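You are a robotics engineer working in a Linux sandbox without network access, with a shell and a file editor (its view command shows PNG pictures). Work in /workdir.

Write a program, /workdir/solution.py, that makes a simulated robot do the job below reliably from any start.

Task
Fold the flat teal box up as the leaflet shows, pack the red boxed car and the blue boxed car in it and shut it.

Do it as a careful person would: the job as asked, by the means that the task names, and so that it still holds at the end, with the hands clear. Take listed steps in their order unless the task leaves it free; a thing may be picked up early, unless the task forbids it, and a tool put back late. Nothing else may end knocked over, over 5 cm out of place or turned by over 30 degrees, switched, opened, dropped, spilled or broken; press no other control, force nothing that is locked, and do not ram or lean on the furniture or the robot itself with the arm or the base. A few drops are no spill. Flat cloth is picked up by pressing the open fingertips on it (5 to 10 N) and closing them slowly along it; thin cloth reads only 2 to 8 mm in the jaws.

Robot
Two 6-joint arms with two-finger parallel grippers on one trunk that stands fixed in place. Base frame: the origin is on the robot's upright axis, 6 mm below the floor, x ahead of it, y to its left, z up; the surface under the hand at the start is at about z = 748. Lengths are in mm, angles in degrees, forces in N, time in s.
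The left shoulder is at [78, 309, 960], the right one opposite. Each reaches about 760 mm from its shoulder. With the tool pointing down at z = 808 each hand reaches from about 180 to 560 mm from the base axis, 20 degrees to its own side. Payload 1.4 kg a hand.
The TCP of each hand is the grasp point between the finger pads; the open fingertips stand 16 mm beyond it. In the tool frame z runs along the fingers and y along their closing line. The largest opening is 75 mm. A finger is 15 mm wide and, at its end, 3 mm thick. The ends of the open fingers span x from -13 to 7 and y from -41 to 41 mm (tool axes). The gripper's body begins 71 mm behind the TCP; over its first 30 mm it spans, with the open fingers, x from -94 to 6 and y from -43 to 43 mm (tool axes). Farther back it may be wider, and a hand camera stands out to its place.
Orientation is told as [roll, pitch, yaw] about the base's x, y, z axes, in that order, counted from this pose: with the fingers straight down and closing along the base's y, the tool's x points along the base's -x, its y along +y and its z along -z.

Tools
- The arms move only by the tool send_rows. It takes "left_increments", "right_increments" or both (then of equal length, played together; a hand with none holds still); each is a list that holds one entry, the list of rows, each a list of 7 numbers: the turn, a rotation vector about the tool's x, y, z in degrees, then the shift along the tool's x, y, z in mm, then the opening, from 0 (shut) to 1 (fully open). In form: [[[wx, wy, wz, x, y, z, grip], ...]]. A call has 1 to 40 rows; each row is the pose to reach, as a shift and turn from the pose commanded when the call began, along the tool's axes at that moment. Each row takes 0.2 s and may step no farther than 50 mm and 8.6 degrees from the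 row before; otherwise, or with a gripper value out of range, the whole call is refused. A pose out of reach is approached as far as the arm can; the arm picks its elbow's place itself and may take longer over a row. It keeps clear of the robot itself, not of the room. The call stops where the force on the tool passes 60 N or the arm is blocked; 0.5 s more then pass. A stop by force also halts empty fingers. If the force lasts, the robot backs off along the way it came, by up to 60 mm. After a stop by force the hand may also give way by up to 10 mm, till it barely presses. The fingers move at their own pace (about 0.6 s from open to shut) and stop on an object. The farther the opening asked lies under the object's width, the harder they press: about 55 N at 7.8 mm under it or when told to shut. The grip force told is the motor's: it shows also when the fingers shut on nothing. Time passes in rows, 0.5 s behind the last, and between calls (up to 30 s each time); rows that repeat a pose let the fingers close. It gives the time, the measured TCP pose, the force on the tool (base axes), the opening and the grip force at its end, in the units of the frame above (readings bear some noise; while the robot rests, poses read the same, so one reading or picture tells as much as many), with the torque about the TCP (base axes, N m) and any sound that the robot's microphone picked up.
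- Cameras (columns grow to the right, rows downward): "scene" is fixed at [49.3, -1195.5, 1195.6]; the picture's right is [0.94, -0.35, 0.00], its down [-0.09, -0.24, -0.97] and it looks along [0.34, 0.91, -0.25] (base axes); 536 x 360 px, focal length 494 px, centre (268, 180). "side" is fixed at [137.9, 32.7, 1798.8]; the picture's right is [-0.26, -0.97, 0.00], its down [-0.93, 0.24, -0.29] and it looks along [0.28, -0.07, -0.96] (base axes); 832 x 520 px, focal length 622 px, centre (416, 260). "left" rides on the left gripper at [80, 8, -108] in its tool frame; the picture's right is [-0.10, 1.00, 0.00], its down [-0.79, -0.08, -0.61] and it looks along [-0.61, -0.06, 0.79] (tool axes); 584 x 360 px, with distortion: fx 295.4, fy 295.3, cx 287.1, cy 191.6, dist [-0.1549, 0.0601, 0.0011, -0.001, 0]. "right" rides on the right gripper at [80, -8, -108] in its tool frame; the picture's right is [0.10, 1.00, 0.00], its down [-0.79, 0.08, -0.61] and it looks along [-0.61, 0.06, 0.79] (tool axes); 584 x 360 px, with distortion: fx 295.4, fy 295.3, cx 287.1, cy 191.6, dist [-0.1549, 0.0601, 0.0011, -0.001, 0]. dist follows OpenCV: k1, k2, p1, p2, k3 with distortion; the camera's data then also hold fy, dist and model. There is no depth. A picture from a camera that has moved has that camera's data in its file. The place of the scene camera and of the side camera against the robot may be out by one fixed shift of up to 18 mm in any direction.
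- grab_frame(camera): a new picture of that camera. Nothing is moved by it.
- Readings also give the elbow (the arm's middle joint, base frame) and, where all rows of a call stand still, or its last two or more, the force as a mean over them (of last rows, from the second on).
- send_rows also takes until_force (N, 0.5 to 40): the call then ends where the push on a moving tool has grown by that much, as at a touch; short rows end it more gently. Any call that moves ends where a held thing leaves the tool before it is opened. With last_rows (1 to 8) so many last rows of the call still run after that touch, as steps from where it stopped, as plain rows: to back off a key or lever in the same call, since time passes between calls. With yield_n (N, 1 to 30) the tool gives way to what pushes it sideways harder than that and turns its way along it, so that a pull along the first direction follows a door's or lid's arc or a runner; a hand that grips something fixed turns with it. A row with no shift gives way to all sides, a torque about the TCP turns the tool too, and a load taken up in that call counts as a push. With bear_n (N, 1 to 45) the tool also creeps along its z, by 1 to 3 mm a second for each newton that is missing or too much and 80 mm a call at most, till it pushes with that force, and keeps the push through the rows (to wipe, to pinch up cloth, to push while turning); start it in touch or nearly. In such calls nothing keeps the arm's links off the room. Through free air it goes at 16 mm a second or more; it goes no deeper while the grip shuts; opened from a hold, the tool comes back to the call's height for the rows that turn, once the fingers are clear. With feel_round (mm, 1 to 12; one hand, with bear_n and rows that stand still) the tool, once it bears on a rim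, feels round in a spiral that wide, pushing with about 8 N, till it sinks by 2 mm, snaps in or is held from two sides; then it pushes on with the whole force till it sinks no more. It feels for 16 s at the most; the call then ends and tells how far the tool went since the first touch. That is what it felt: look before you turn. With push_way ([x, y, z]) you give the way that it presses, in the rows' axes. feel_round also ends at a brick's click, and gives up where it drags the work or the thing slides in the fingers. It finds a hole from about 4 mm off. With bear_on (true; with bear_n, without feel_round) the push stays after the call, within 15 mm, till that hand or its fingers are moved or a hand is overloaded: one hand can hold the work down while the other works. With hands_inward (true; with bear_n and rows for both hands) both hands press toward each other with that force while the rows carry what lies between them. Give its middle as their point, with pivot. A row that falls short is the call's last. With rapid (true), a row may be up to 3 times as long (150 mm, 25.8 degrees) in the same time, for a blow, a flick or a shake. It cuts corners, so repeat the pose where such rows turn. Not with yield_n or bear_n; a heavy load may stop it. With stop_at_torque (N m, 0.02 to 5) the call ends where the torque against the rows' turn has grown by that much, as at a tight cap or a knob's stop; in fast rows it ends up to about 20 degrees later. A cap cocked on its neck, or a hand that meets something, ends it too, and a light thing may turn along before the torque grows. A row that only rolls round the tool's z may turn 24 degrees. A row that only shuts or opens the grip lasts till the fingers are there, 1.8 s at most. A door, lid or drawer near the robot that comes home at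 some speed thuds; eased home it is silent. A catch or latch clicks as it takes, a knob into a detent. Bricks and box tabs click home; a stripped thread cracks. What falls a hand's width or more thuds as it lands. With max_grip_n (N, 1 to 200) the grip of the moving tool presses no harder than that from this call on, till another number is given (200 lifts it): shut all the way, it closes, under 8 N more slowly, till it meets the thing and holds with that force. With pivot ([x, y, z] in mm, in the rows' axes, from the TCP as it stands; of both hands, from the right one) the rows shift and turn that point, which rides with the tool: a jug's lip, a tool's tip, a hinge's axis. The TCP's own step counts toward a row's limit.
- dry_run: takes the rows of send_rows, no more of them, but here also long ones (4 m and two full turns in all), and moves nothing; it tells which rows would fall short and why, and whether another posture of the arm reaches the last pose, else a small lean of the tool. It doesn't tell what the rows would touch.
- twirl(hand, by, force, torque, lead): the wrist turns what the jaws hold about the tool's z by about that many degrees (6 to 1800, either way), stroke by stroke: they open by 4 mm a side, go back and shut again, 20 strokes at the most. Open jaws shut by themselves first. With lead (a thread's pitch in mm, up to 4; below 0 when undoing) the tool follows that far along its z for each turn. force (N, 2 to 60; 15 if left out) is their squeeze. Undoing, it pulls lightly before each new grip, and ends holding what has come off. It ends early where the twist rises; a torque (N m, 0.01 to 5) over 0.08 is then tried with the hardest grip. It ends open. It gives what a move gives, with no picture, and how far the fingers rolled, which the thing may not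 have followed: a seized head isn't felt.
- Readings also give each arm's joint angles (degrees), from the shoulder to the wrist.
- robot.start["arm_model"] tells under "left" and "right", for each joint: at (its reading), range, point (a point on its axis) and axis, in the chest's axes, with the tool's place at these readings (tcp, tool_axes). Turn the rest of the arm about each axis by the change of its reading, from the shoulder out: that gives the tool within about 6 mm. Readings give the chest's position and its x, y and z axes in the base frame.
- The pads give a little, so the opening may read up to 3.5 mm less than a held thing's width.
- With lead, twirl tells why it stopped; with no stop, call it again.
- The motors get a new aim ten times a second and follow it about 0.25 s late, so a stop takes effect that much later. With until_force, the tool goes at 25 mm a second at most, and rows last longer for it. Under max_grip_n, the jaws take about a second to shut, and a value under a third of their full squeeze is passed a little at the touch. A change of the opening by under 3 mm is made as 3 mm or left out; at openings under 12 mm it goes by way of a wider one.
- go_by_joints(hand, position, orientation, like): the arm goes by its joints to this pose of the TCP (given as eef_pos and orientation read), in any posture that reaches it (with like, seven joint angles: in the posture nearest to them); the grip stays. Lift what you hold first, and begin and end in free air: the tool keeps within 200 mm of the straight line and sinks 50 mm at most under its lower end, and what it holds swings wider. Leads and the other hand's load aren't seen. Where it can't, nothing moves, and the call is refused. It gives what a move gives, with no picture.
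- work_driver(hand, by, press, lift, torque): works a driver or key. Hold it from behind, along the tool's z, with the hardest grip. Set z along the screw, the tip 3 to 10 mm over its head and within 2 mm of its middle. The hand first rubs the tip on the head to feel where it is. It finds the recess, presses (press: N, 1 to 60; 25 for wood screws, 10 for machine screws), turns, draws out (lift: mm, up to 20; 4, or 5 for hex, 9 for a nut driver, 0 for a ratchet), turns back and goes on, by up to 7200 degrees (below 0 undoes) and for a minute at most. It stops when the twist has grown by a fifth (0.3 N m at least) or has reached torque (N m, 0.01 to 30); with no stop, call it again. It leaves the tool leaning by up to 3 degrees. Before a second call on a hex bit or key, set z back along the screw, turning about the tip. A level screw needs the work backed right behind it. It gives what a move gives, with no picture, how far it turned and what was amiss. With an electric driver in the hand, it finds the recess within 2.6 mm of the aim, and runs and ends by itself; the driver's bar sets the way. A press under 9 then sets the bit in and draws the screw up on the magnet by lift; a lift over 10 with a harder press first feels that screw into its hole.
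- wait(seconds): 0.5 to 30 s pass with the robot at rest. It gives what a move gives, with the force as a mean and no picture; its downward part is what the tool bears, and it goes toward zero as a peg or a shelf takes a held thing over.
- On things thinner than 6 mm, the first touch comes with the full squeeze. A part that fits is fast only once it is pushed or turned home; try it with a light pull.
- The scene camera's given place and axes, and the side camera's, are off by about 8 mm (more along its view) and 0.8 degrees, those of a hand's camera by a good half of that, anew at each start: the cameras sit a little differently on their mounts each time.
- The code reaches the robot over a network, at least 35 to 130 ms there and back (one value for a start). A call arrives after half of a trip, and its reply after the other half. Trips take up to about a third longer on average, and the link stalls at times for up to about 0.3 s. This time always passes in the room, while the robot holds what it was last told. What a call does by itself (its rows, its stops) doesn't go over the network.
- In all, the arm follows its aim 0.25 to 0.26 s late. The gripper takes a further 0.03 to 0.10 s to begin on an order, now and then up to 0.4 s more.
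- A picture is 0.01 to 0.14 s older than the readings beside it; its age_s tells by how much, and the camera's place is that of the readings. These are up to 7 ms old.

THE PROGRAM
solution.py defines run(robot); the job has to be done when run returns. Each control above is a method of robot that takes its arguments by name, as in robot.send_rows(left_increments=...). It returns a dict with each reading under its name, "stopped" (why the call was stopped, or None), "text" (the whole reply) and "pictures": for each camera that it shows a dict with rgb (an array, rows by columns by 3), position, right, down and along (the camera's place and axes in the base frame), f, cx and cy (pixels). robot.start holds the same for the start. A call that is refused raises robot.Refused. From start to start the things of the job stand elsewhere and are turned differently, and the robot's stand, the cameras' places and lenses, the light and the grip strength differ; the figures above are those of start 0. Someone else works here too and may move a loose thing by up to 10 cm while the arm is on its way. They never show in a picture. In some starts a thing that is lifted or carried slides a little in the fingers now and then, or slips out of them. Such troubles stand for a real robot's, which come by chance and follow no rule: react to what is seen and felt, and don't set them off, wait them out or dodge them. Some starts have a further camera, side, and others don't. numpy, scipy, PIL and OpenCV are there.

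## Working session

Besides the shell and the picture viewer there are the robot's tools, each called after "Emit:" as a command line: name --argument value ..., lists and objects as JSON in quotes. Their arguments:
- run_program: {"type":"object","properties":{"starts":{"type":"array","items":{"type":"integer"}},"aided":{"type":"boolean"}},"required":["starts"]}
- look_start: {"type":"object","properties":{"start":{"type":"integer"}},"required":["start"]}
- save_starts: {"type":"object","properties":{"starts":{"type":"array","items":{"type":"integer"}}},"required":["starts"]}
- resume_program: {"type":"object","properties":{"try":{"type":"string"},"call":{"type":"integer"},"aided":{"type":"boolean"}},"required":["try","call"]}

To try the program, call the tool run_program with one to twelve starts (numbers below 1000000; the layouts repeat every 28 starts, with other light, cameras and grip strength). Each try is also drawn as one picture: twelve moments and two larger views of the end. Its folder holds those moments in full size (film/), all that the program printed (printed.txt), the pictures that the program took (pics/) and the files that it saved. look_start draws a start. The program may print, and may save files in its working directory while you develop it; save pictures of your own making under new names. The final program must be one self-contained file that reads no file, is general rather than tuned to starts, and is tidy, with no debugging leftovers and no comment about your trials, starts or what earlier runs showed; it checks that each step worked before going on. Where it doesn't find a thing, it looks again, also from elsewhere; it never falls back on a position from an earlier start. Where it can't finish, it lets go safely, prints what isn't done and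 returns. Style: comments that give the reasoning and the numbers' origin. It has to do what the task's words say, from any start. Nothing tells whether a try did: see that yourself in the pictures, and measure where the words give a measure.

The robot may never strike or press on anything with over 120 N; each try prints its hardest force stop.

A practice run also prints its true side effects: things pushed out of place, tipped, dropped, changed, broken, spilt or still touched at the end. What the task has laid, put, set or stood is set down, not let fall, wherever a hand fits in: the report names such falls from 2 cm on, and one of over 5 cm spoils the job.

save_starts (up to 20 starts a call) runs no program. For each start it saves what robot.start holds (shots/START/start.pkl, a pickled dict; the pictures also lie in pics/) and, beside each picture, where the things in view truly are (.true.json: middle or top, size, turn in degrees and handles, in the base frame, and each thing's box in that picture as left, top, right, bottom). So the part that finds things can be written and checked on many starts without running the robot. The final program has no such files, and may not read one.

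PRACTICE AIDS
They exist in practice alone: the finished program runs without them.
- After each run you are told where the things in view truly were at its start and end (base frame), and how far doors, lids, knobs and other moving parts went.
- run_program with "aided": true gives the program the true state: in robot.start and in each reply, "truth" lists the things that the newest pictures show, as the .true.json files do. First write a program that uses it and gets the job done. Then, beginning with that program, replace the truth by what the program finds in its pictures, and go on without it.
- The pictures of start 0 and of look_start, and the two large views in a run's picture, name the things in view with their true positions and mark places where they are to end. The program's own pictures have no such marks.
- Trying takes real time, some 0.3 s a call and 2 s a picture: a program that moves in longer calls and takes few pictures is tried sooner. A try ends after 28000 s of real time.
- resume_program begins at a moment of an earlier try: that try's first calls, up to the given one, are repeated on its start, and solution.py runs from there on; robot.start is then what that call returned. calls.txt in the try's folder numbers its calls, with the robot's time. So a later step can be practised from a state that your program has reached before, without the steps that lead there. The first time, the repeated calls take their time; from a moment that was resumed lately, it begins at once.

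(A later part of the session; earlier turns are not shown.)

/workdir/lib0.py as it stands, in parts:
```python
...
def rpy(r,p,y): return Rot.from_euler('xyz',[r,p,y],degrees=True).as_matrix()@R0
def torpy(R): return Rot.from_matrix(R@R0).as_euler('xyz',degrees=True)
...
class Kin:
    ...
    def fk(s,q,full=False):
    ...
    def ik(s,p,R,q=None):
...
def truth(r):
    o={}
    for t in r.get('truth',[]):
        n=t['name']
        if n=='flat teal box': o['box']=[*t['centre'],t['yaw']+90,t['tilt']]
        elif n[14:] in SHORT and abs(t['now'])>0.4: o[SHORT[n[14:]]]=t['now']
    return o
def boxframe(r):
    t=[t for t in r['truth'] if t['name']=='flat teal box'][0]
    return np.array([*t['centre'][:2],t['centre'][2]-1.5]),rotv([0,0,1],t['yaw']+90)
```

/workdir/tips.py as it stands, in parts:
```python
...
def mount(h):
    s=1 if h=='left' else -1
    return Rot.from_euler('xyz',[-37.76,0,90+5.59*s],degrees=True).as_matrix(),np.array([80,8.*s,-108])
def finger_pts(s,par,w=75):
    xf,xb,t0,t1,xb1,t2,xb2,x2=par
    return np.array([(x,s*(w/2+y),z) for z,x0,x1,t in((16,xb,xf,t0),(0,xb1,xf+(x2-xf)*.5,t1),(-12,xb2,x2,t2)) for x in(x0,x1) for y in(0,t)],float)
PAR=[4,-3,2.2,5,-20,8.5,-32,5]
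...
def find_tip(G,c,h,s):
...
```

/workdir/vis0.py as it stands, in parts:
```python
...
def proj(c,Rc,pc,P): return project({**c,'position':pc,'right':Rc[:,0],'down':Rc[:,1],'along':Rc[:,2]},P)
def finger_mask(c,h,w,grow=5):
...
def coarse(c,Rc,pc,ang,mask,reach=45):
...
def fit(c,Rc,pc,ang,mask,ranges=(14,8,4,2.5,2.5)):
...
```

```bash
cd /workdir; cat > core.py <<'E'
from vis0 import *
from tips import mount,find_tip,finger_pts,PAR
from scipy.optimize import least_squares
import os
np.set_printoptions(precision=1,suppress=True,linewidth=170)
def rv(w): return Rot.from_rotvec(w,degrees=True).as_matrix()
def unrv(R): return Rot.from_matrix(R).as_rotvec(degrees=True)
def grav(K,q):
    p,R,P,A=K.fk(q,True)
    ms=[(1.0,(P[1]+P[2])/2,1),(1.0,(P[2]+P[3])/2,2),(0.4,(P[3]+P[4])/2,3),(0.4,P[5],4),(0.8,p+R@[-40,0,-85],5)]
    return np.array([sum(A[j]@np.cross(c-P[j],[0,0,-9.81*m]) for m,c,k in ms if k>=j) for j in range(6)])/1000
QM=np.array([25,40,95,45,90,0.]); GM=np.array([0,7,4,1,0,0.])
SIG=np.r_[1.5,1.5,1.5,4,2,4, .5,1,.5,.5,.5,.2, 1e-3,.08,.1,.4,.6,.1, 4,4,4,.4,.4,.4]
TIP=np.array([0,0,16.])
class Hand:
    def __init__(s,start,h):
        s.h=h; s.sg=1 if h=='left' else -1; s.K=Kin(start,h); s.x=np.zeros(24); s.q=s.K.at.copy(); s.read(start)
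        s.cmd=s.raw; s.qc=s.q.copy(); s.grip=s.w/75; s.aim=s.pose()
    def read(s,r):
        h=s.h; s.raw=np.array(r[h+'_eef_pos'],float),rpy(*r[h+'_orientation']); s.w=r[h+'_grip_width']; s.F=np.array(r[h+'_ft_force'])
        s.q=s.K.ik(*s.raw,np.array(r[h+'_joint angles'])[s.K.idx])[0]
    def feat(s,q): return np.radians(q-QM),grav(s.K,q)-GM*np.sign(grav(s.K,QM))
    def dq(s,q,x=None,f=None):
        x=s.x if x is None else x; e,g=s.feat(q) if f is None else f
        return x[:6]+x[6:12]*e+x[12:18]*g
    def pose(s,q=None,x=None,f=None):
        q=s.q if q is None else q; return s.K.fk(q+s.dq(q,x,f))
    def mnt(s,x=None):
        x=s.x if x is None else x; Rm,pm=mount(s.h); return Rm@rv(x[21:24]),pm+x[18:21]
    def cam(s,q=None,x=None,f=None):
        p,R=s.pose(q,x,f); Rm,pm=s.mnt(x); return R@Rm,p+R@pm
    def solve(s,p,R,q0):
        qt,e,_=s.K.ik(p,R,q0+s.dq(q0)); q=qt-s.dq(qt); q=qt-s.dq(q)
        return q,e,np.minimum(q-s.K.rng[:,0],s.K.rng[:,1]-q).min()
def lerp(a,b,step,rstep):
    w=unrv(a[1].T@b[1]); n=max(1,int(np.ceil(np.linalg.norm(b[0]-a[0])/step)),int(np.ceil(np.linalg.norm(w)/rstep)))
    return n,w
class Rig:
    def __init__(s,robot):
        s.r=robot; s.last=robot.start; s.H={h:Hand(robot.start,h) for h in('left','right')}; s.L=s.H['left'];s.R=s.H['right']; s.n=0; s.ang={}; s.pics=[]
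        s.box={}
    def __getstate__(s): return {k:v for k,v in s.__dict__.items() if k not in('r','pics','last')}
    def save(s,name): pickle.dump(s,open(f'state_{name}.pkl','wb')); print('saved',name,'call',s.n)
    @staticmethod
    def load(robot,path):
        s=pickle.load(open(path,'rb')); s.r=robot; s.last=robot.start; s.pics=[]; return s
    def play(s,P,**kw):
        N=len(next(iter(P.values())))
        for i in range(0,N,40):
            rows={};new={}
            for h,path in P.items():
                H=s.H[h]; q=H.qc; p0,Ra=H.cmd; rr=[]
                for p,R,g in path[i:i+40]:
                    q,e,m=H.solve(p,R,q)
                    if e>1 or m<1: raise RuntimeError(f'reach {h} {p} {torpy(R)} {q} {e} {m}')
                    pc,Rc=H.K.fk(q); rr.append([*map(float,unrv(Ra.T@Rc)),*map(float,Ra.T@(pc-p0)),float(g)])
                rows[h+'_increments']=[rr]; new[h]=((pc,Rc),q,(p,R),g)
            s.last=s.r.send_rows(**rows,**kw); s.n+=1
            for h,v in new.items(): H=s.H[h]; H.cmd,H.qc,H.aim,H.grip=v
            for H in s.H.values(): H.read(s.last)
            note=[l for l in s.last['text'].split('\n') if not l.startswith(('left','right','chest','t:'))]
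            if note: print('NOTE',s.n,note)
    def move(s,step=30,rstep=7,hold=0,kw={},**T):
        # each target: (p,R,g) or list of them
        T={h:(t if isinstance(t,list) else [t]) for h,t in T.items()}; M=max(map(len,T.values())); P={h:[] for h in T}
        cur={h:(*s.H[h].aim,s.H[h].grip) for h in T}
        for k in range(M):
            nx={h:t[min(k,len(t)-1)] for h,t in T.items()}; n=max(lerp(cur[h],nx[h],step,rstep)[0] for h in T)
            for h in T:
                a,b=cur[h],nx[h]; w=unrv(a[1].T@b[1])
                P[h]+=[(a[0]+(b[0]-a[0])*j/n,a[1]@rv(w*j/n),a[2]+(b[2]-a[2])*j/n) for j in range(1,n+1)]
            cur=nx
        for h in T: P[h]+=[P[h][-1]]*hold
        s.play(P,**kw)
    def grab(s,c):
        r=s.r.grab_frame(camera=c); s.n+=1; s.tr=r; return r['pictures'][c]
    def at(s,h,uvz,R,pt=TIP,g=0):
        o,B=s.box[h]; R=B@R; return (o+B@np.array(uvz,float)-R@np.array(pt,float),R,g)
    def rel(s,h,pt=TIP):
        o,B=s.box[h]; p,R=s.H[h].pose(); return B.T@(p+R@np.array(pt,float)-o)
    def sight(s,h,wide=False):
        H=s.H[h]; c=s.grab(h); o,B=s.box[h]; Rw,pw=H.cam(); Rc,pc=B.T@Rw,B.T@(pw-o); m=finger_mask(c,h,H.w,8)
        if wide: Rc=coarse(c,Rc,pc,s.ang,m)
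        R2,p2,inf=fit(c,Rc,pc,s.ang,m)
        return dict(h=h,c=c,q=H.q.copy(),R=R2,p=p2,A=inf['A'],n=int(np.sum(abs(inf['r'])<1)),nv=inf['nv'],f=H.feat(H.q))
    def calibrate(s,views):
        tips={}
        for h,H in s.H.items():
            C=[v['c'] for v in views if v['h']==h]; m=np.percentile(np.array([c['rgb'] for c in C]),70,axis=0)
            G=np.minimum(m.max(2),130).astype(np.float32); tips[h]=np.array([find_tip(G,C[0],h,sg)[0] for sg in(-1,1)]),C[0]
        AP=np.array([finger_pts(sg,PAR,76.4)[2:4].mean(0) for sg in(-1,1)]); o0,B0=s.box['left']; lever=np.array([0,-20,145.])
        def res(x,rep=False):
            X={'left':x[:24],'right':x[24:48]}; o=o0+x[48:51]; B=B0@rv([0,0,x[51]]); out=[]
            for v in views:
                Rw,pw=s.H[v['h']].cam(v['q'],X[v['h']],v['f']); Rc,pc=B.T@Rw,B.T@(pw-o)
                out.append(np.r_[unrv(v['R'].T@Rc)/.2,(pc+Rc@lever-v['p']-v['R']@lever)/.8])
            if rep: return np.array(out)*np.r_[[.2]*3,[.8]*3]
            for h,H in s.H.items(): out+=[X[h]/SIG,(proj(tips[h][1],*H.mnt(X[h]),AP)-tips[h][0]).ravel()/.3]
            return np.concatenate(out)
        x=least_squares(res,np.zeros(52),max_nfev=10).x
        s.L.x,s.R.x=x[:24],x[24:48]; b=(o0+x[48:51],B0@rv([0,0,x[51]])); s.box={'left':b,'right':b}
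        for H in s.H.values(): H.aim=H.pose(H.qc)
        e=res(x,True); print('cal',e.std(0).round(2),'box',b[0],unrv(b[1])[2].round(2),s.L.x[:6],s.R.x[:6],s.L.x[18:21],s.R.x[18:21])
    def survey(s):
        o,B=s.box['left']; views=[]
        park={'left':(np.array([300,280,950.]),rpy(0,-10,-20),1),'right':(np.array([300,-280,950.]),rpy(0,-10,20),1)}
        s.move(**park)
        for h,H in s.H.items():
            sg=H.sg
            for roll,pitch,yaw,z,u,v in((0,0,20,150,0,0),(25,-15,10,90,20,0),(35,10,-10,60,-20,20),(0,-30,60,70,0,0),(0,10,90,80,30,0),(-10,-5,45,60,-60,0),(15,-20,0,60,60,0)):
                R=rpy(-sg*roll,pitch,-sg*yaw); aim=o+B@[u,sg*v,0]; d=R@[-.5,0,.86]; p=aim+d/d[2]*(z+115)-R@[80,0,-108]
                q,e,m=H.solve(p,R,H.qc)
                if e>1 or m<6: print('skip',h,roll,pitch,yaw); continue
                s.move(**{h:(p,R,1)},hold=1); views.append(s.sight(h,True))
            s.move(**{h:[(H.aim[0]*[1,1,0]+[0,0,900],rpy(0,-20,-sg*20),1),park[h]]})
        s.calibrate(views)
    def look(s,h,wide=False):
        v=s.sight(h,wide); Rw,pw=s.H[h].cam(); B=Rw@v['R'].T; o=pw-B@v['p']; o0,B0=s.box[h]
        print('look',h,v['n'],v['nv'],'d',B0.T@(o-o0),unrv(B0.T@B)); return o,B
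E
cat > solution.py <<'E'
import sys; sys.path.insert(0,'/workdir')
from core import *
def run(robot):
    b=Rig(robot); bf=boxframe(robot.start); b.box={'left':bf,'right':bf}
    b.survey(); b.save('cal')
    def T(tag,h='right',pt=(0,-40,16)): print(tag,b.rel(h,pt),b.H[h].F,truth(b.last))
    RL=rpy(-20,0,0); RR=rpy(50,0,0); lo=(0,-40,16)
    b.move(left=b.at('left',(0,50,150),RL),right=b.at('right',(0,-140,150),RR,lo,1))
    b.move(left=b.at('left',(0,50,15),RL),right=b.at('right',(0,-130,15),RR,lo,1))
    b.look('left'); b.look('right'); b.grab('side')
    for z in(9,6,3,0,-3,-8,-15): b.move(left=b.at('left',(0,50,z),RL),step=3); T(f'L{z}','left',TIP)
    for z in(6,3,0,-3): b.move(right=b.at('right',(0,-130,z),RR,lo,1),step=3); T(f'R{z}')
    b.save('down')
    for v in (-122,-116,-110):
        b.move(right=b.at('right',(0,v,-1),RR,lo,1),step=3); T('slide')
    b.look('right');b.grab('side')
    for v,z in ((-110,4),(-109,8),(-107,14),(-103,20),(-95,25),(-85,30),(-79,30)):
        b.move(right=b.at('right',(0,v,z),RR,lo,1),step=3); T(f'lift {v} {z}')
    b.grab('right');b.grab('side')
    b.move(right=b.at('right',(0,-135,30),RR,lo,1),step=10); T('back')
E
```

```text
(no output)
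```

Emit:
run_program --starts '[6]' --aided true

```text
start 6: the program crashed; ended at 0 s after 1 calls; force stops 0; side effects: none; picture: runs/008_start6/film.png
truly, at the start (base frame, mm): flat teal box middle [438.0, -33.0, 737.0], turned -83.0 degrees; boxed car middle [379.0, 178.0, 750.0], turned -63.0 degrees; flat teal box inside top [440.0, -33.0, 738.0], turned -83.0 degrees; boxed car middle [303.0, -311.0, 751.0], turned -69.0 degrees; carburetor middle [279.0, -494.0, 747.0], turned -96.0 degrees; block battery middle [338.0, 425.0, 745.0], turned -96.0 degrees; knurled top nut middle [337.0, 501.0, 746.0], turned 174.0 degrees; battery cover middle [329.0, 346.0, 747.0], turned -96.0 degrees; crank pulley middle [293.0, -415.0, 744.0], turned -96.0 degrees; square mast middle [473.0, 370.0, 815.0], turned -96.0 degrees; white lamp pod middle [344.0, 591.0, 747.0], turned -96.0 degrees; finned valve cover middle [388.0, -506.0, 745.0], turned -96.0 degrees; intake manifold middle [402.0, -427.0, 746.0], turned -96.0 degrees; start tree base middle [487.0, 539.0, 754.0], turned -96.0 degrees; model engine leaflet middle [551.0, -656.0, 868.0], turned -96.0 degrees
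truly, at the end (base frame, mm): flat teal box middle [438.0, -33.0, 737.0], turned -83.0 degrees; boxed car middle [379.0, 178.0, 750.0], turned -63.0 degrees; flat teal box inside top [440.0, -33.0, 738.0], turned -83.0 degrees; boxed car middle [303.0, -311.0, 751.0], turned -69.0 degrees; carburetor middle [279.0, -494.0, 747.0], turned -96.0 degrees; block battery middle [338.0, 425.0, 745.0], turned -96.0 degrees; knurled top nut middle [337.0, 501.0, 746.0], turned 174.0 degrees; battery cover middle [329.0, 346.0, 747.0], turned -96.0 degrees; crank pulley middle [293.0, -415.0, 744.0], turned -96.0 degrees; square mast middle [473.0, 370.0, 815.0], turned -96.0 degrees; white lamp pod middle [344.0, 591.0, 747.0], turned -96.0 degrees; finned valve cover middle [388.0, -506.0, 745.0], turned -96.0 degrees; intake manifold middle [402.0, -427.0, 746.0], turned -96.0 degrees; start tree base middle [487.0, 539.0, 754.0], turned -96.0 degrees; model engine leaflet middle [551.0, -656.0, 868.0], turned -96.0 degrees
Traceback (most recent call last):
  File "solution.py", line 5, in run
    b.survey(); b.save('cal')
    ~~~~~~~~^^
  File "/workdir/core.py", line 107, in survey
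    s.move(**park)
    ~~~~~~^^^^^^^^
  File "/workdir/core.py", line 74, in move
    s.play(P,**kw)
    ~~~~~~^^^^^^^^
  File "/workdir/core.py", line 58, in play
    s.last=s.r.send_rows(**rows,**kw); s.n+=1
           ~~~~~~~~~~~~~^^^^^^^^^^^^^
Refused: 1.0011666666666665 is not a number from 0 to 1
```

```bash
cd /workdir; sed -i 's/,float(g)\])/,float(np.clip(g,0,1))])/; s/s.grip=s.w\/75/s.grip=min(1,s.w\/75)/' core.py
```

```text
(no output)
```

Emit:
run_program --starts '[6]' --aided true

```text
start 6: the program ran to its end; ended at 68 s after 58 calls; force stops 0; side effects: car box is still touched; picture: runs/009_start6/film.png
truly, at the start (base frame, mm): flat teal box middle [438.0, -33.0, 737.0], turned -83.0 degrees; boxed car middle [379.0, 178.0, 750.0], turned -63.0 degrees; flat teal box inside top [440.0, -33.0, 738.0], turned -83.0 degrees; boxed car middle [303.0, -311.0, 751.0], turned -69.0 degrees; carburetor middle [279.0, -494.0, 747.0], turned -96.0 degrees; block battery middle [338.0, 425.0, 745.0], turned -96.0 degrees; knurled top nut middle [337.0, 501.0, 746.0], turned 174.0 degrees; battery cover middle [329.0, 346.0, 747.0], turned -96.0 degrees; crank pulley middle [293.0, -415.0, 744.0], turned -96.0 degrees; square mast middle [473.0, 370.0, 815.0], turned -96.0 degrees; white lamp pod middle [344.0, 591.0, 747.0], turned -96.0 degrees; finned valve cover middle [388.0, -506.0, 745.0], turned -96.0 degrees; intake manifold middle [402.0, -427.0, 746.0], turned -96.0 degrees; start tree base middle [487.0, 539.0, 754.0], turned -96.0 degrees; model engine leaflet middle [551.0, -656.0, 868.0], turned -96.0 degrees
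truly, at the end (base frame, mm): flat teal box middle [438.0, -33.0, 737.0], turned -83.0 degrees; boxed car middle [379.0, 178.0, 750.0], turned -63.0 degrees; flat teal box inside top [440.0, -33.0, 738.0], turned -83.0 degrees; boxed car middle [303.0, -311.0, 751.0], turned -69.0 degrees; flat teal box left side middle [426.0, 64.0, 737.0], turned to 0.0 degrees (shut 90.0, open 0.0); flat teal box right side middle [450.0, -131.0, 737.0], turned to 0.2 degrees (shut 90.0, open 0.0); flat teal box left back ear middle [516.0, 75.0, 737.0], turned to 0.0 degrees (shut 90.0, open 0.0); flat teal box back wall middle [528.0, -22.0, 737.0], turned to 0.0 degrees (shut 90.0, open 0.0); flat teal box left front ear middle [334.0, 53.0, 737.0], turned to 0.0 degrees (shut 90.0, open 0.0); flat teal box front wall middle [348.0, -44.0, 737.0], turned to 0.0 degrees (shut 90.0, open 0.0); flat teal box right back ear middle [540.0, -120.0, 737.0], turned to 0.0 degrees (shut 90.0, open 0.0); flat teal box right front ear middle [358.0, -142.0, 737.0], turned to 0.0 degrees (shut 90.0, open 0.0); flat teal box wall top middle [323.0, -47.0, 737.0], turned to 0.0 degrees (shut 90.0, open 0.0); flat teal box inner wall middle [299.0, -50.0, 737.0], turned to -0.0 degrees (shut 90.0, open 0.0); flat teal box left lid wing middle [605.0, 76.0, 737.0], turned to 0.0 degrees (shut 90.0, open 0.0); flat teal box lid middle [613.0, -12.0, 737.0], turned to -0.0 degrees (shut 90.0, open 0.0)
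truly, parts that move: flat teal box right front ear turns from 90 (shut) to 0 (open) degrees: -0 at the start, -0 to -0 on the way, 0 at the end; flat teal box right side turns from 90 (shut) to 0 (open) degrees: 0 at the start, 0 to 0.2 on the way, 0.2 at the end; flat teal box inner wall turns from 90 (shut) to 0 (open) degrees: 0 at the start, 0 to 0 on the way, -0 at the end; flat teal box left front ear turns from 90 (shut) to 0 (open) degrees: -0 at the start, -0 to -0 on the way, 0 at the end; flat teal box wall top turns from 90 (shut) to 0 (open) degrees: -0 at the start, -0 to -0 on the way, 0 at the end; flat teal box front wall turns from 90 (shut) to 0 (open) degrees: -0 at the start, -0 to -0 on the way, 0 at the end; flat teal box left side turns from 90 (shut) to 0 (open) degrees: 0 at the start, 0 to 0 on the way, 0 at the end; flat teal box back wall turns from 90 (shut) to 0 (open) degrees: -0 at the start, -0 to -0 on the way, 0 at the end
skip left 0 10 90
skip right 0 10 90
cal [0.1 0.2 0.1 0.7 1.1 0.3] box [455.4 -37.3 733.7] 6.42 [ 0.2 -0.1  0.6 -4.9  1.5  6.9] [-0.8  0.1 -0.3 -2.9  0.2  0.3] [-3.  -2.5  0.3] [ 1.3 -2.2 -3.8]
saved cal call 27
look left 145 147 d [-2.  -0.9 -2. ] [-0.1  0.4 -0.3]
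look right 148 159 d [-0.   1.8  0.7] [0.1 0.  0.2]
L9 [ 0.7 50.8 11.7] [-1.5  0.6  1.1] {'box': [438.0, -33.0, 737.0, 7.0, 0]}
L6 [ 1.7 51.2  9.3] [-6.   2.9  2.3] {'box': [438.0, -33.0, 737.0, 7.0, 0]}
L3 [ 1.3 50.9  6.7] [-0.4  1.7  3.1] {'box': [438.0, -33.0, 737.0, 7.0, 0]}
L0 [ 1.4 49.9  4.1] [1.2 0.  0.3] {'box': [438.0, -33.0, 737.0, 7.0, 0]}
L-3 [ 1.3 49.9  1.9] [0.7 0.  1.4] {'box': [438.0, -33.0, 737.0, 7.0, 0]}
L-8 [ 1.8 50.   0.1] [-5.2  3.1  5.4] {'box': [438.0, -33.0, 737.0, 7.0, 0]}
L-15 [ 2.  50.3 -0.1] [-10.2   5.4   7.2] {'box': [438.0, -33.0, 737.0, 7.0, 0]}
R6 [   0.2 -131.3    9.2] [-6.1  0.9  2. ] {'box': [438.0, -33.0, 737.0, 7.0, 0]}
R3 [  -0.5 -130.7    4.6] [-3.9  0.1  0.6] {'box': [438.0, -33.0, 737.0, 7.0, 0]}
R0 [   0.2 -130.5    2.8] [ 1.  -1.5  1.1] {'box': [438.0, -33.0, 737.0, 7.0, 0]}
R-3 [   1.  -131.9    0.3] [-0.9  0.7  1.6] {'box': [438.0, -33.0, 737.0, 7.0, 0]}
saved down call 43
slide [   2.  -127.    -0.4] [ 1.9 -1.6  0.9] {'box': [438.0, -33.0, 737.0, 7.0, 0]}
slide [   2.  -123.6   -0.5] [ 3.6 -1.4  0.2] {'box': [438.0, -33.0, 737.0, 7.0, 0]}
slide [   2.6 -118.5   -0.7] [-1.1 -3.3  2.4] {'box': [438.0, -33.0, 737.0, 7.0, 0]}
look right 123 138 d [-4.   0.8  0.9] [-0.2  0.1  0.1]
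lift -110 4 [   2.3 -118.7   -0.2] [ 2.8 -2.2 -1.3] {'box': [438.0, -33.0, 737.0, 7.0, 0]}
lift -109 8 [   1.6 -118.1    1. ] [ 0.1 -2.3 -0.7] {'box': [438.0, -33.0, 737.0, 7.0, 0]}
lift -107 14 [   0.  -109.5    8.4] [ 3.   0.2 -1.8] {'box': [438.0, -33.0, 737.0, 7.0, 0]}
lift -103 20 [   0.1 -105.1   14.3] [ 7.7 -2.8 -3.2] {'box': [438.0, -33.0, 737.0, 7.0, 0]}
lift -95 25 [ -0.8 -97.6  19.1] [ 3.3 -0.2 -0.5] {'box': [438.0, -33.0, 737.0, 7.0, 0]}
lift -85 30 [ -1.7 -86.8  24.3] [-1.8  0.2 -1. ] {'box': [438.0, -33.0, 737.0, 7.0, 0]}
lift -79 30 [ -0.3 -82.1  26.1] [ 3.4  0.4 -0.9] {'box': [438.0, -33.0, 737.0, 7.0, 0]}
back [  -0.4 -133.8   31.1] [-7.2  0.8  1.4] {'box': [438.0, -33.0, 737.0, 7.0, 0]}
```

```bash
cd /workdir; cat > solution.py <<'E'
import sys; sys.path.insert(0,'/workdir')
from core import *
def run(robot):
    b=Rig.load(robot,'/workdir/runs/009_start6/state_down.pkl')
    def T(tag,h='right',pt=(0,-38,16)): t=truth(b.last); print(tag,b.rel(h,pt),b.H[h].F,t.pop('box',[0,0])[:2],t)
    lo=(0,-38,16)
    b.move(left=b.at('left',(0,50,-25),rpy(-20,0,0)),step=3)
    for th,push in((30,20),(10,20),(50,25)):
        RR=rpy(th,0,0); print('---',th,push)
        b.move(right=b.at('right',(0,-128,15),RR,lo,1),step=10)
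        b.move(right=b.at('right',(0,-128,-2),RR,lo,1),step=4);T('down')
        b.move(right=b.at('right',(0,-120+push,-2),RR,lo,1),step=3);T('push')
        for z in(4,10,16,22,28):
            b.move(right=b.at('right',(0,-120+push,z),RR,lo,1),step=2);T(f'z{z}')
        b.grab('right')
        b.move(right=b.at('right',(0,-135,30),RR,lo,1),step=10); T('back')
        if truth(b.last).get('RS',0)>8: break
E
```

```text
(no output)
```

Emit:
resume_program --try "009_start6" --call 43 --aided true

```text
start 6: the program ran to its end; ended at 95 s after 31 calls; force stops 0; side effects: car box is still touched; picture: runs/010_start6/film.png
truly, at the start (base frame, mm): flat teal box middle [438.0, -33.0, 737.0], turned -83.0 degrees; boxed car middle [379.0, 178.0, 750.0], turned -63.0 degrees; flat teal box inside top [440.0, -33.0, 738.0], turned -83.0 degrees; boxed car middle [303.0, -311.0, 751.0], turned -69.0 degrees; carburetor middle [279.0, -494.0, 747.0], turned -96.0 degrees; block battery middle [338.0, 425.0, 745.0], turned -96.0 degrees; knurled top nut middle [337.0, 501.0, 746.0], turned 174.0 degrees; battery cover middle [329.0, 346.0, 747.0], turned -96.0 degrees; crank pulley middle [293.0, -415.0, 744.0], turned -96.0 degrees; square mast middle [473.0, 370.0, 815.0], turned -96.0 degrees; white lamp pod middle [344.0, 591.0, 747.0], turned -96.0 degrees; finned valve cover middle [388.0, -506.0, 745.0], turned -96.0 degrees; intake manifold middle [402.0, -427.0, 746.0], turned -96.0 degrees; start tree base middle [487.0, 539.0, 754.0], turned -96.0 degrees; model engine leaflet middle [551.0, -656.0, 868.0], turned -96.0 degrees
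truly, at the end (base frame, mm): flat teal box middle [438.0, -34.0, 737.0], turned -83.0 degrees; boxed car middle [379.0, 178.0, 750.0], turned -63.0 degrees; flat teal box inside top [440.0, -34.0, 738.0], turned -83.0 degrees; boxed car middle [303.0, -311.0, 751.0], turned -69.0 degrees; flat teal box left side middle [427.0, 64.0, 737.0], turned to 0.3 degrees (shut 90.0, open 0.0); flat teal box right side middle [450.0, -131.0, 737.0], turned to 1.4 degrees (shut 90.0, open 0.0); flat teal box left back ear middle [516.0, 74.0, 737.0], turned to 0.0 degrees (shut 90.0, open 0.0); flat teal box back wall middle [529.0, -23.0, 737.0], turned to 0.0 degrees (shut 90.0, open 0.0); flat teal box left front ear middle [335.0, 52.0, 737.0], turned to 0.0 degrees (shut 90.0, open 0.0); flat teal box front wall middle [348.0, -45.0, 737.0], turned to 0.0 degrees (shut 90.0, open 0.0); flat teal box right back ear middle [540.0, -120.0, 737.0], turned to 0.0 degrees (shut 90.0, open 0.0); flat teal box right front ear middle [358.0, -142.0, 737.0], turned to 0.0 degrees (shut 90.0, open 0.0); flat teal box wall top middle [324.0, -48.0, 737.0], turned to -0.0 degrees (shut 90.0, open 0.0); flat teal box inner wall middle [299.0, -51.0, 737.0], turned to -0.0 degrees (shut 90.0, open 0.0); flat teal box left lid wing middle [606.0, 75.0, 737.0], turned to 0.0 degrees (shut 90.0, open 0.0); flat teal box lid middle [613.0, -13.0, 737.0], turned to -0.0 degrees (shut 90.0, open 0.0)
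truly, parts that move: flat teal box right front ear turns from 90 (shut) to 0 (open) degrees: -0 at the start, -0 to -0 on the way, 0 at the end; flat teal box right side turns from 90 (shut) to 0 (open) degrees: 0 at the start, 0 to 4.2 on the way, 1.4 at the end; flat teal box inner wall turns from 90 (shut) to 0 (open) degrees: 0 at the start, 0 to 0 on the way, -0 at the end; flat teal box left front ear turns from 90 (shut) to 0 (open) degrees: -0 at the start, -0 to -0 on the way, 0 at the end; flat teal box wall top turns from 90 (shut) to 0 (open) degrees: -0 at the start, -0 to -0 on the way, -0 at the end; flat teal box front wall turns from 90 (shut) to 0 (open) degrees: -0 at the start, -0 to -0 on the way, 0 at the end; flat teal box left side turns from 90 (shut) to 0 (open) degrees: 0 at the start, 0 to 0.3 on the way, 0.3 at the end; flat teal box back wall turns from 90 (shut) to 0 (open) degrees: -0 at the start, -0 to -0 on the way, 0 at the end
--- 30 20
down [   2.1 -128.1    2. ] [0.1 0.2 0.5] [438.0, -33.0] {}
push [   1.3 -117.2    0.1] [-6.7 -5.5  2.6] [438.0, -33.0] {}
z4 [   1.6 -117.3    0.5] [ 1.1 -3.5  0.3] [438.0, -33.0] {}
z10 [   0.7 -117.3    2.1] [-7.  -5.8 -0.8] [438.0, -33.0] {'RS': 2.3}
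z16 [  -0.8 -107.3    8.4] [-1.2 -2.  -2. ] [438.0, -33.0] {'RS': 1.0}
z22 [   0.  -104.6   15.7] [ 0.4 -0.8 -1.9] [438.0, -33.0] {'RS': 1.0}
z28 [   1.8 -104.3   23.6] [12.   1.3 -2.6] [438.0, -33.0] {'RS': 1.0}
back [  -1.4 -136.1   24.9] [-9.1  0.3 -0.4] [438.0, -33.0] {'RS': 1.0}
--- 10 20
down [   1.8 -128.4    2.5] [1.2 1.  1.7] [438.0, -34.0] {'RS': 1.0}
push [  -0.8 -117.9    0.1] [-2.7 -4.7  1.3] [438.0, -34.0] {}
z4 [  -0.8 -117.9    2. ] [-1.7 -5.3 -0.6] [438.0, -34.0] {'RS': 1.8}
z10 [  -1.  -117.8    4.3] [-1.1 -3.7 -2.8] [438.0, -34.0] {'RS': 4.2}
z16 [   0.7 -105.5   14. ] [ 0.9 -0.2 -0.6] [438.0, -34.0] {'RS': 0.7}
z22 [   0.8 -105.2   17.6] [ 2.5  0.6 -2.5] [438.0, -34.0] {'RS': 0.7}
z28 [   1.6 -104.9   24.1] [-0.7 -0.9 -1.5] [438.0, -34.0] {'RS': 0.7}
back [  -0.3 -137.    27. ] [ 2.8  2.2 -0.7] [438.0, -34.0] {'RS': 0.7}
--- 50 25
down [   0.  -127.6    1.7] [-2.8 -1.   0.4] [438.0, -34.0] {'RS': 0.7}
push [   4.2 -116.8    0.9] [ 0.9 -7.2  3.1] [438.0, -34.0] {'RS': 0.6}
z4 [   4.3 -116.8    1.4] [ 6.4 -7.2  0.6] [438.0, -34.0] {'RS': 0.6}
z10 [   4.1 -117.     1.9] [ 3.4 -6.4 -1.6] [438.0, -34.0] {'RS': 1.1}
z16 [   3.2 -115.6    5.1] [-4.5 -2.7 -0.8] [438.0, -34.0] {'RS': 1.4}
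z22 [ -0.8 -99.8  15.8] [-10.2   1.1   1.3] [438.0, -34.0] {'RS': 1.4}
z28 [  0.  -98.3  21.3] [ 0.1 -0.1 -1.3] [438.0, -34.0] {'RS': 1.4}
back [   1.7 -136.6   30.8] [-11.5   2.6   2.2] [438.0, -34.0] {'RS': 1.4}
```

```bash
cd /workdir; cat > solution.py <<'E'
import sys; sys.path.insert(0,'/workdir')
from core import *
def run(robot):
    b=Rig.load(robot,'/workdir/runs/009_start6/state_down.pkl')
    G=.25; lo=(0,-G*37.5,16)
    def T(tag,h='right',pt=lo): t=truth(b.last); print(tag,b.rel(h,pt),b.H[h].F,t.pop('box',[0,0])[:2],t)
    RL=rpy(-35,0,0)
    b.move(left=b.at('left',(0,50,20),RL),right=b.at('right',(0,-135,20),rpy(15,0,0),lo,G),step=10,hold=3)
    b.move(left=b.at('left',(0,-45,20),RL),step=15)
    b.move(left=b.at('left',(0,-45,-30),RL),step=5); T('hold','left',TIP)
    for th,push in((15,35),):
        RR=rpy(th,0,0); print('---',th,push)
        b.move(right=b.at('right',(0,-128,15),RR,lo,G),step=10)
        b.move(right=b.at('right',(0,-128,-3),RR,lo,G),step=4);T('down')
        b.move(right=b.at('right',(0,-120+push,-3),RR,lo,G),step=3);T('push')
        for z in(4,10,16,22,28,34,40):
            b.move(right=b.at('right',(0,-120+push+max(0,z-16)*.5,z),RR,lo,G),step=2);T(f'z{z}')
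        b.grab('right'); b.grab('scene')
        b.move(right=b.at('right',(0,-135,30),RR,lo,G),step=10); T('back')
        if truth(b.last).get('RS',0)>8: break
E
```

```text
(no output)
```

Emit:
resume_program --try "009_start6" --call 43 --aided true

```text
start 6: the program ran to its end; ended at 78 s after 16 calls; force stops 0; side effects: car box is still touched; picture: runs/011_start6/film.png
truly, at the start (base frame, mm): flat teal box middle [438.0, -33.0, 737.0], turned -83.0 degrees; boxed car middle [379.0, 178.0, 750.0], turned -63.0 degrees; flat teal box inside top [440.0, -33.0, 738.0], turned -83.0 degrees; boxed car middle [303.0, -311.0, 751.0], turned -69.0 degrees; carburetor middle [279.0, -494.0, 747.0], turned -96.0 degrees; block battery middle [338.0, 425.0, 745.0], turned -96.0 degrees; knurled top nut middle [337.0, 501.0, 746.0], turned 174.0 degrees; battery cover middle [329.0, 346.0, 747.0], turned -96.0 degrees; crank pulley middle [293.0, -415.0, 744.0], turned -96.0 degrees; square mast middle [473.0, 370.0, 815.0], turned -96.0 degrees; white lamp pod middle [344.0, 591.0, 747.0], turned -96.0 degrees; finned valve cover middle [388.0, -506.0, 745.0], turned -96.0 degrees; intake manifold middle [402.0, -427.0, 746.0], turned -96.0 degrees; start tree base middle [487.0, 539.0, 754.0], turned -96.0 degrees; model engine leaflet middle [551.0, -656.0, 868.0], turned -96.0 degrees
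truly, at the end (base frame, mm): flat teal box middle [443.0, -39.0, 737.0], turned -83.0 degrees; boxed car middle [379.0, 178.0, 750.0], turned -63.0 degrees; flat teal box inside top [445.0, -38.0, 738.0], turned -83.0 degrees; boxed car middle [303.0, -311.0, 751.0], turned -69.0 degrees; flat teal box right side middle [455.0, -136.0, 737.0], turned to 0.0 degrees (shut 90.0, open 0.0); flat teal box back wall middle [533.0, -28.0, 737.0], turned to 0.0 degrees (shut 90.0, open 0.0); flat teal box front wall middle [353.0, -49.0, 737.0], turned to 0.0 degrees (shut 90.0, open 0.0); flat teal box right front ear middle [363.0, -147.0, 737.0], turned to 0.0 degrees (shut 90.0, open 0.0); flat teal box right back ear middle [544.0, -125.0, 737.0], turned to 0.0 degrees (shut 90.0, open 0.0); flat teal box wall top middle [328.0, -52.0, 737.0], turned to -0.0 degrees (shut 90.0, open 0.0); flat teal box left side middle [432.0, 59.0, 737.0], turned to 0.0 degrees (shut 90.0, open 0.0); flat teal box inner wall middle [304.0, -55.0, 737.0], turned to -0.0 degrees (shut 90.0, open 0.0); flat teal box left back ear middle [521.0, 69.0, 737.0], turned to 0.0 degrees (shut 90.0, open 0.0); flat teal box left front ear middle [340.0, 48.0, 737.0], turned to 0.0 degrees (shut 90.0, open 0.0); flat teal box lid middle [618.0, -18.0, 737.0], turned to -0.0 degrees (shut 90.0, open 0.0); flat teal box right lid wing middle [631.0, -105.0, 737.0], turned to 0.0 degrees (shut 90.0, open 0.0)
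truly, parts that move: flat teal box left side turns from 90 (shut) to 0 (open) degrees: 0 at the start, 0 to 0 on the way, 0 at the end; flat teal box right side turns from 90 (shut) to 0 (open) degrees: -0 at the start, -0 to 8 on the way, 0 at the end; flat teal box left back ear turns from 90 (shut) to 0 (open) degrees: 0 at the start, 0 to 0 on the way, 0 at the end; flat teal box right back ear turns from 90 (shut) to 0 (open) degrees: 0 at the start, 0 to 0 on the way, 0 at the end; flat teal box right front ear turns from 90 (shut) to 0 (open) degrees: -0 at the start, -0 to -0 on the way, 0 at the end; flat teal box back wall turns from 90 (shut) to 0 (open) degrees: 0 at the start, 0 to 0 on the way, 0 at the end; flat teal box left front ear turns from 90 (shut) to 0 (open) degrees: 0 at the start, 0 to 0 on the way, 0 at the end; flat teal box front wall turns from 90 (shut) to 0 (open) degrees: -0 at the start, -0 to -0 on the way, 0 at the end
hold [  3.6 -51.8   1.2] [-3.3  3.5  8.5] [443.0, -40.0] {}
--- 15 35
down [   0.7 -127.8    0.1] [-2.  -0.4  1.9] [443.0, -40.0] {}
push [  -0.1 -122.6    0.1] [ 4.  -7.   3.3] [443.0, -40.0] {}
z4 [  -0.1 -122.8    0.3] [10.2 -4.9 -3.1] [443.0, -40.0] {}
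z10 [  -0.2 -122.8    0.3] [ 1.6 -5.9 -1.5] [443.0, -40.0] {}
z16 [  -0.2 -122.7    3. ] [ 2.  -7.5 -2.3] [443.0, -40.0] {'RS': 3.8}
z22 [  -0.4 -122.4    6.5] [ 0.3 -7.1 -2.9] [443.0, -40.0] {'RS': 8.0}
z28 [ -2.1 -82.6  21.6] [ 1.6 -0.3 -1.1] [443.0, -39.0] {}
z34 [ -0.4 -80.   29.1] [-4.5 -1.7  0.2] [443.0, -39.0] {}
z40 [ -0.2 -77.7  33.1] [ 0.1 -0.2 -2.1] [443.0, -39.0] {}
back [  -1.5 -135.9   27. ] [4.3 1.7 1. ] [443.0, -39.0] {}
```

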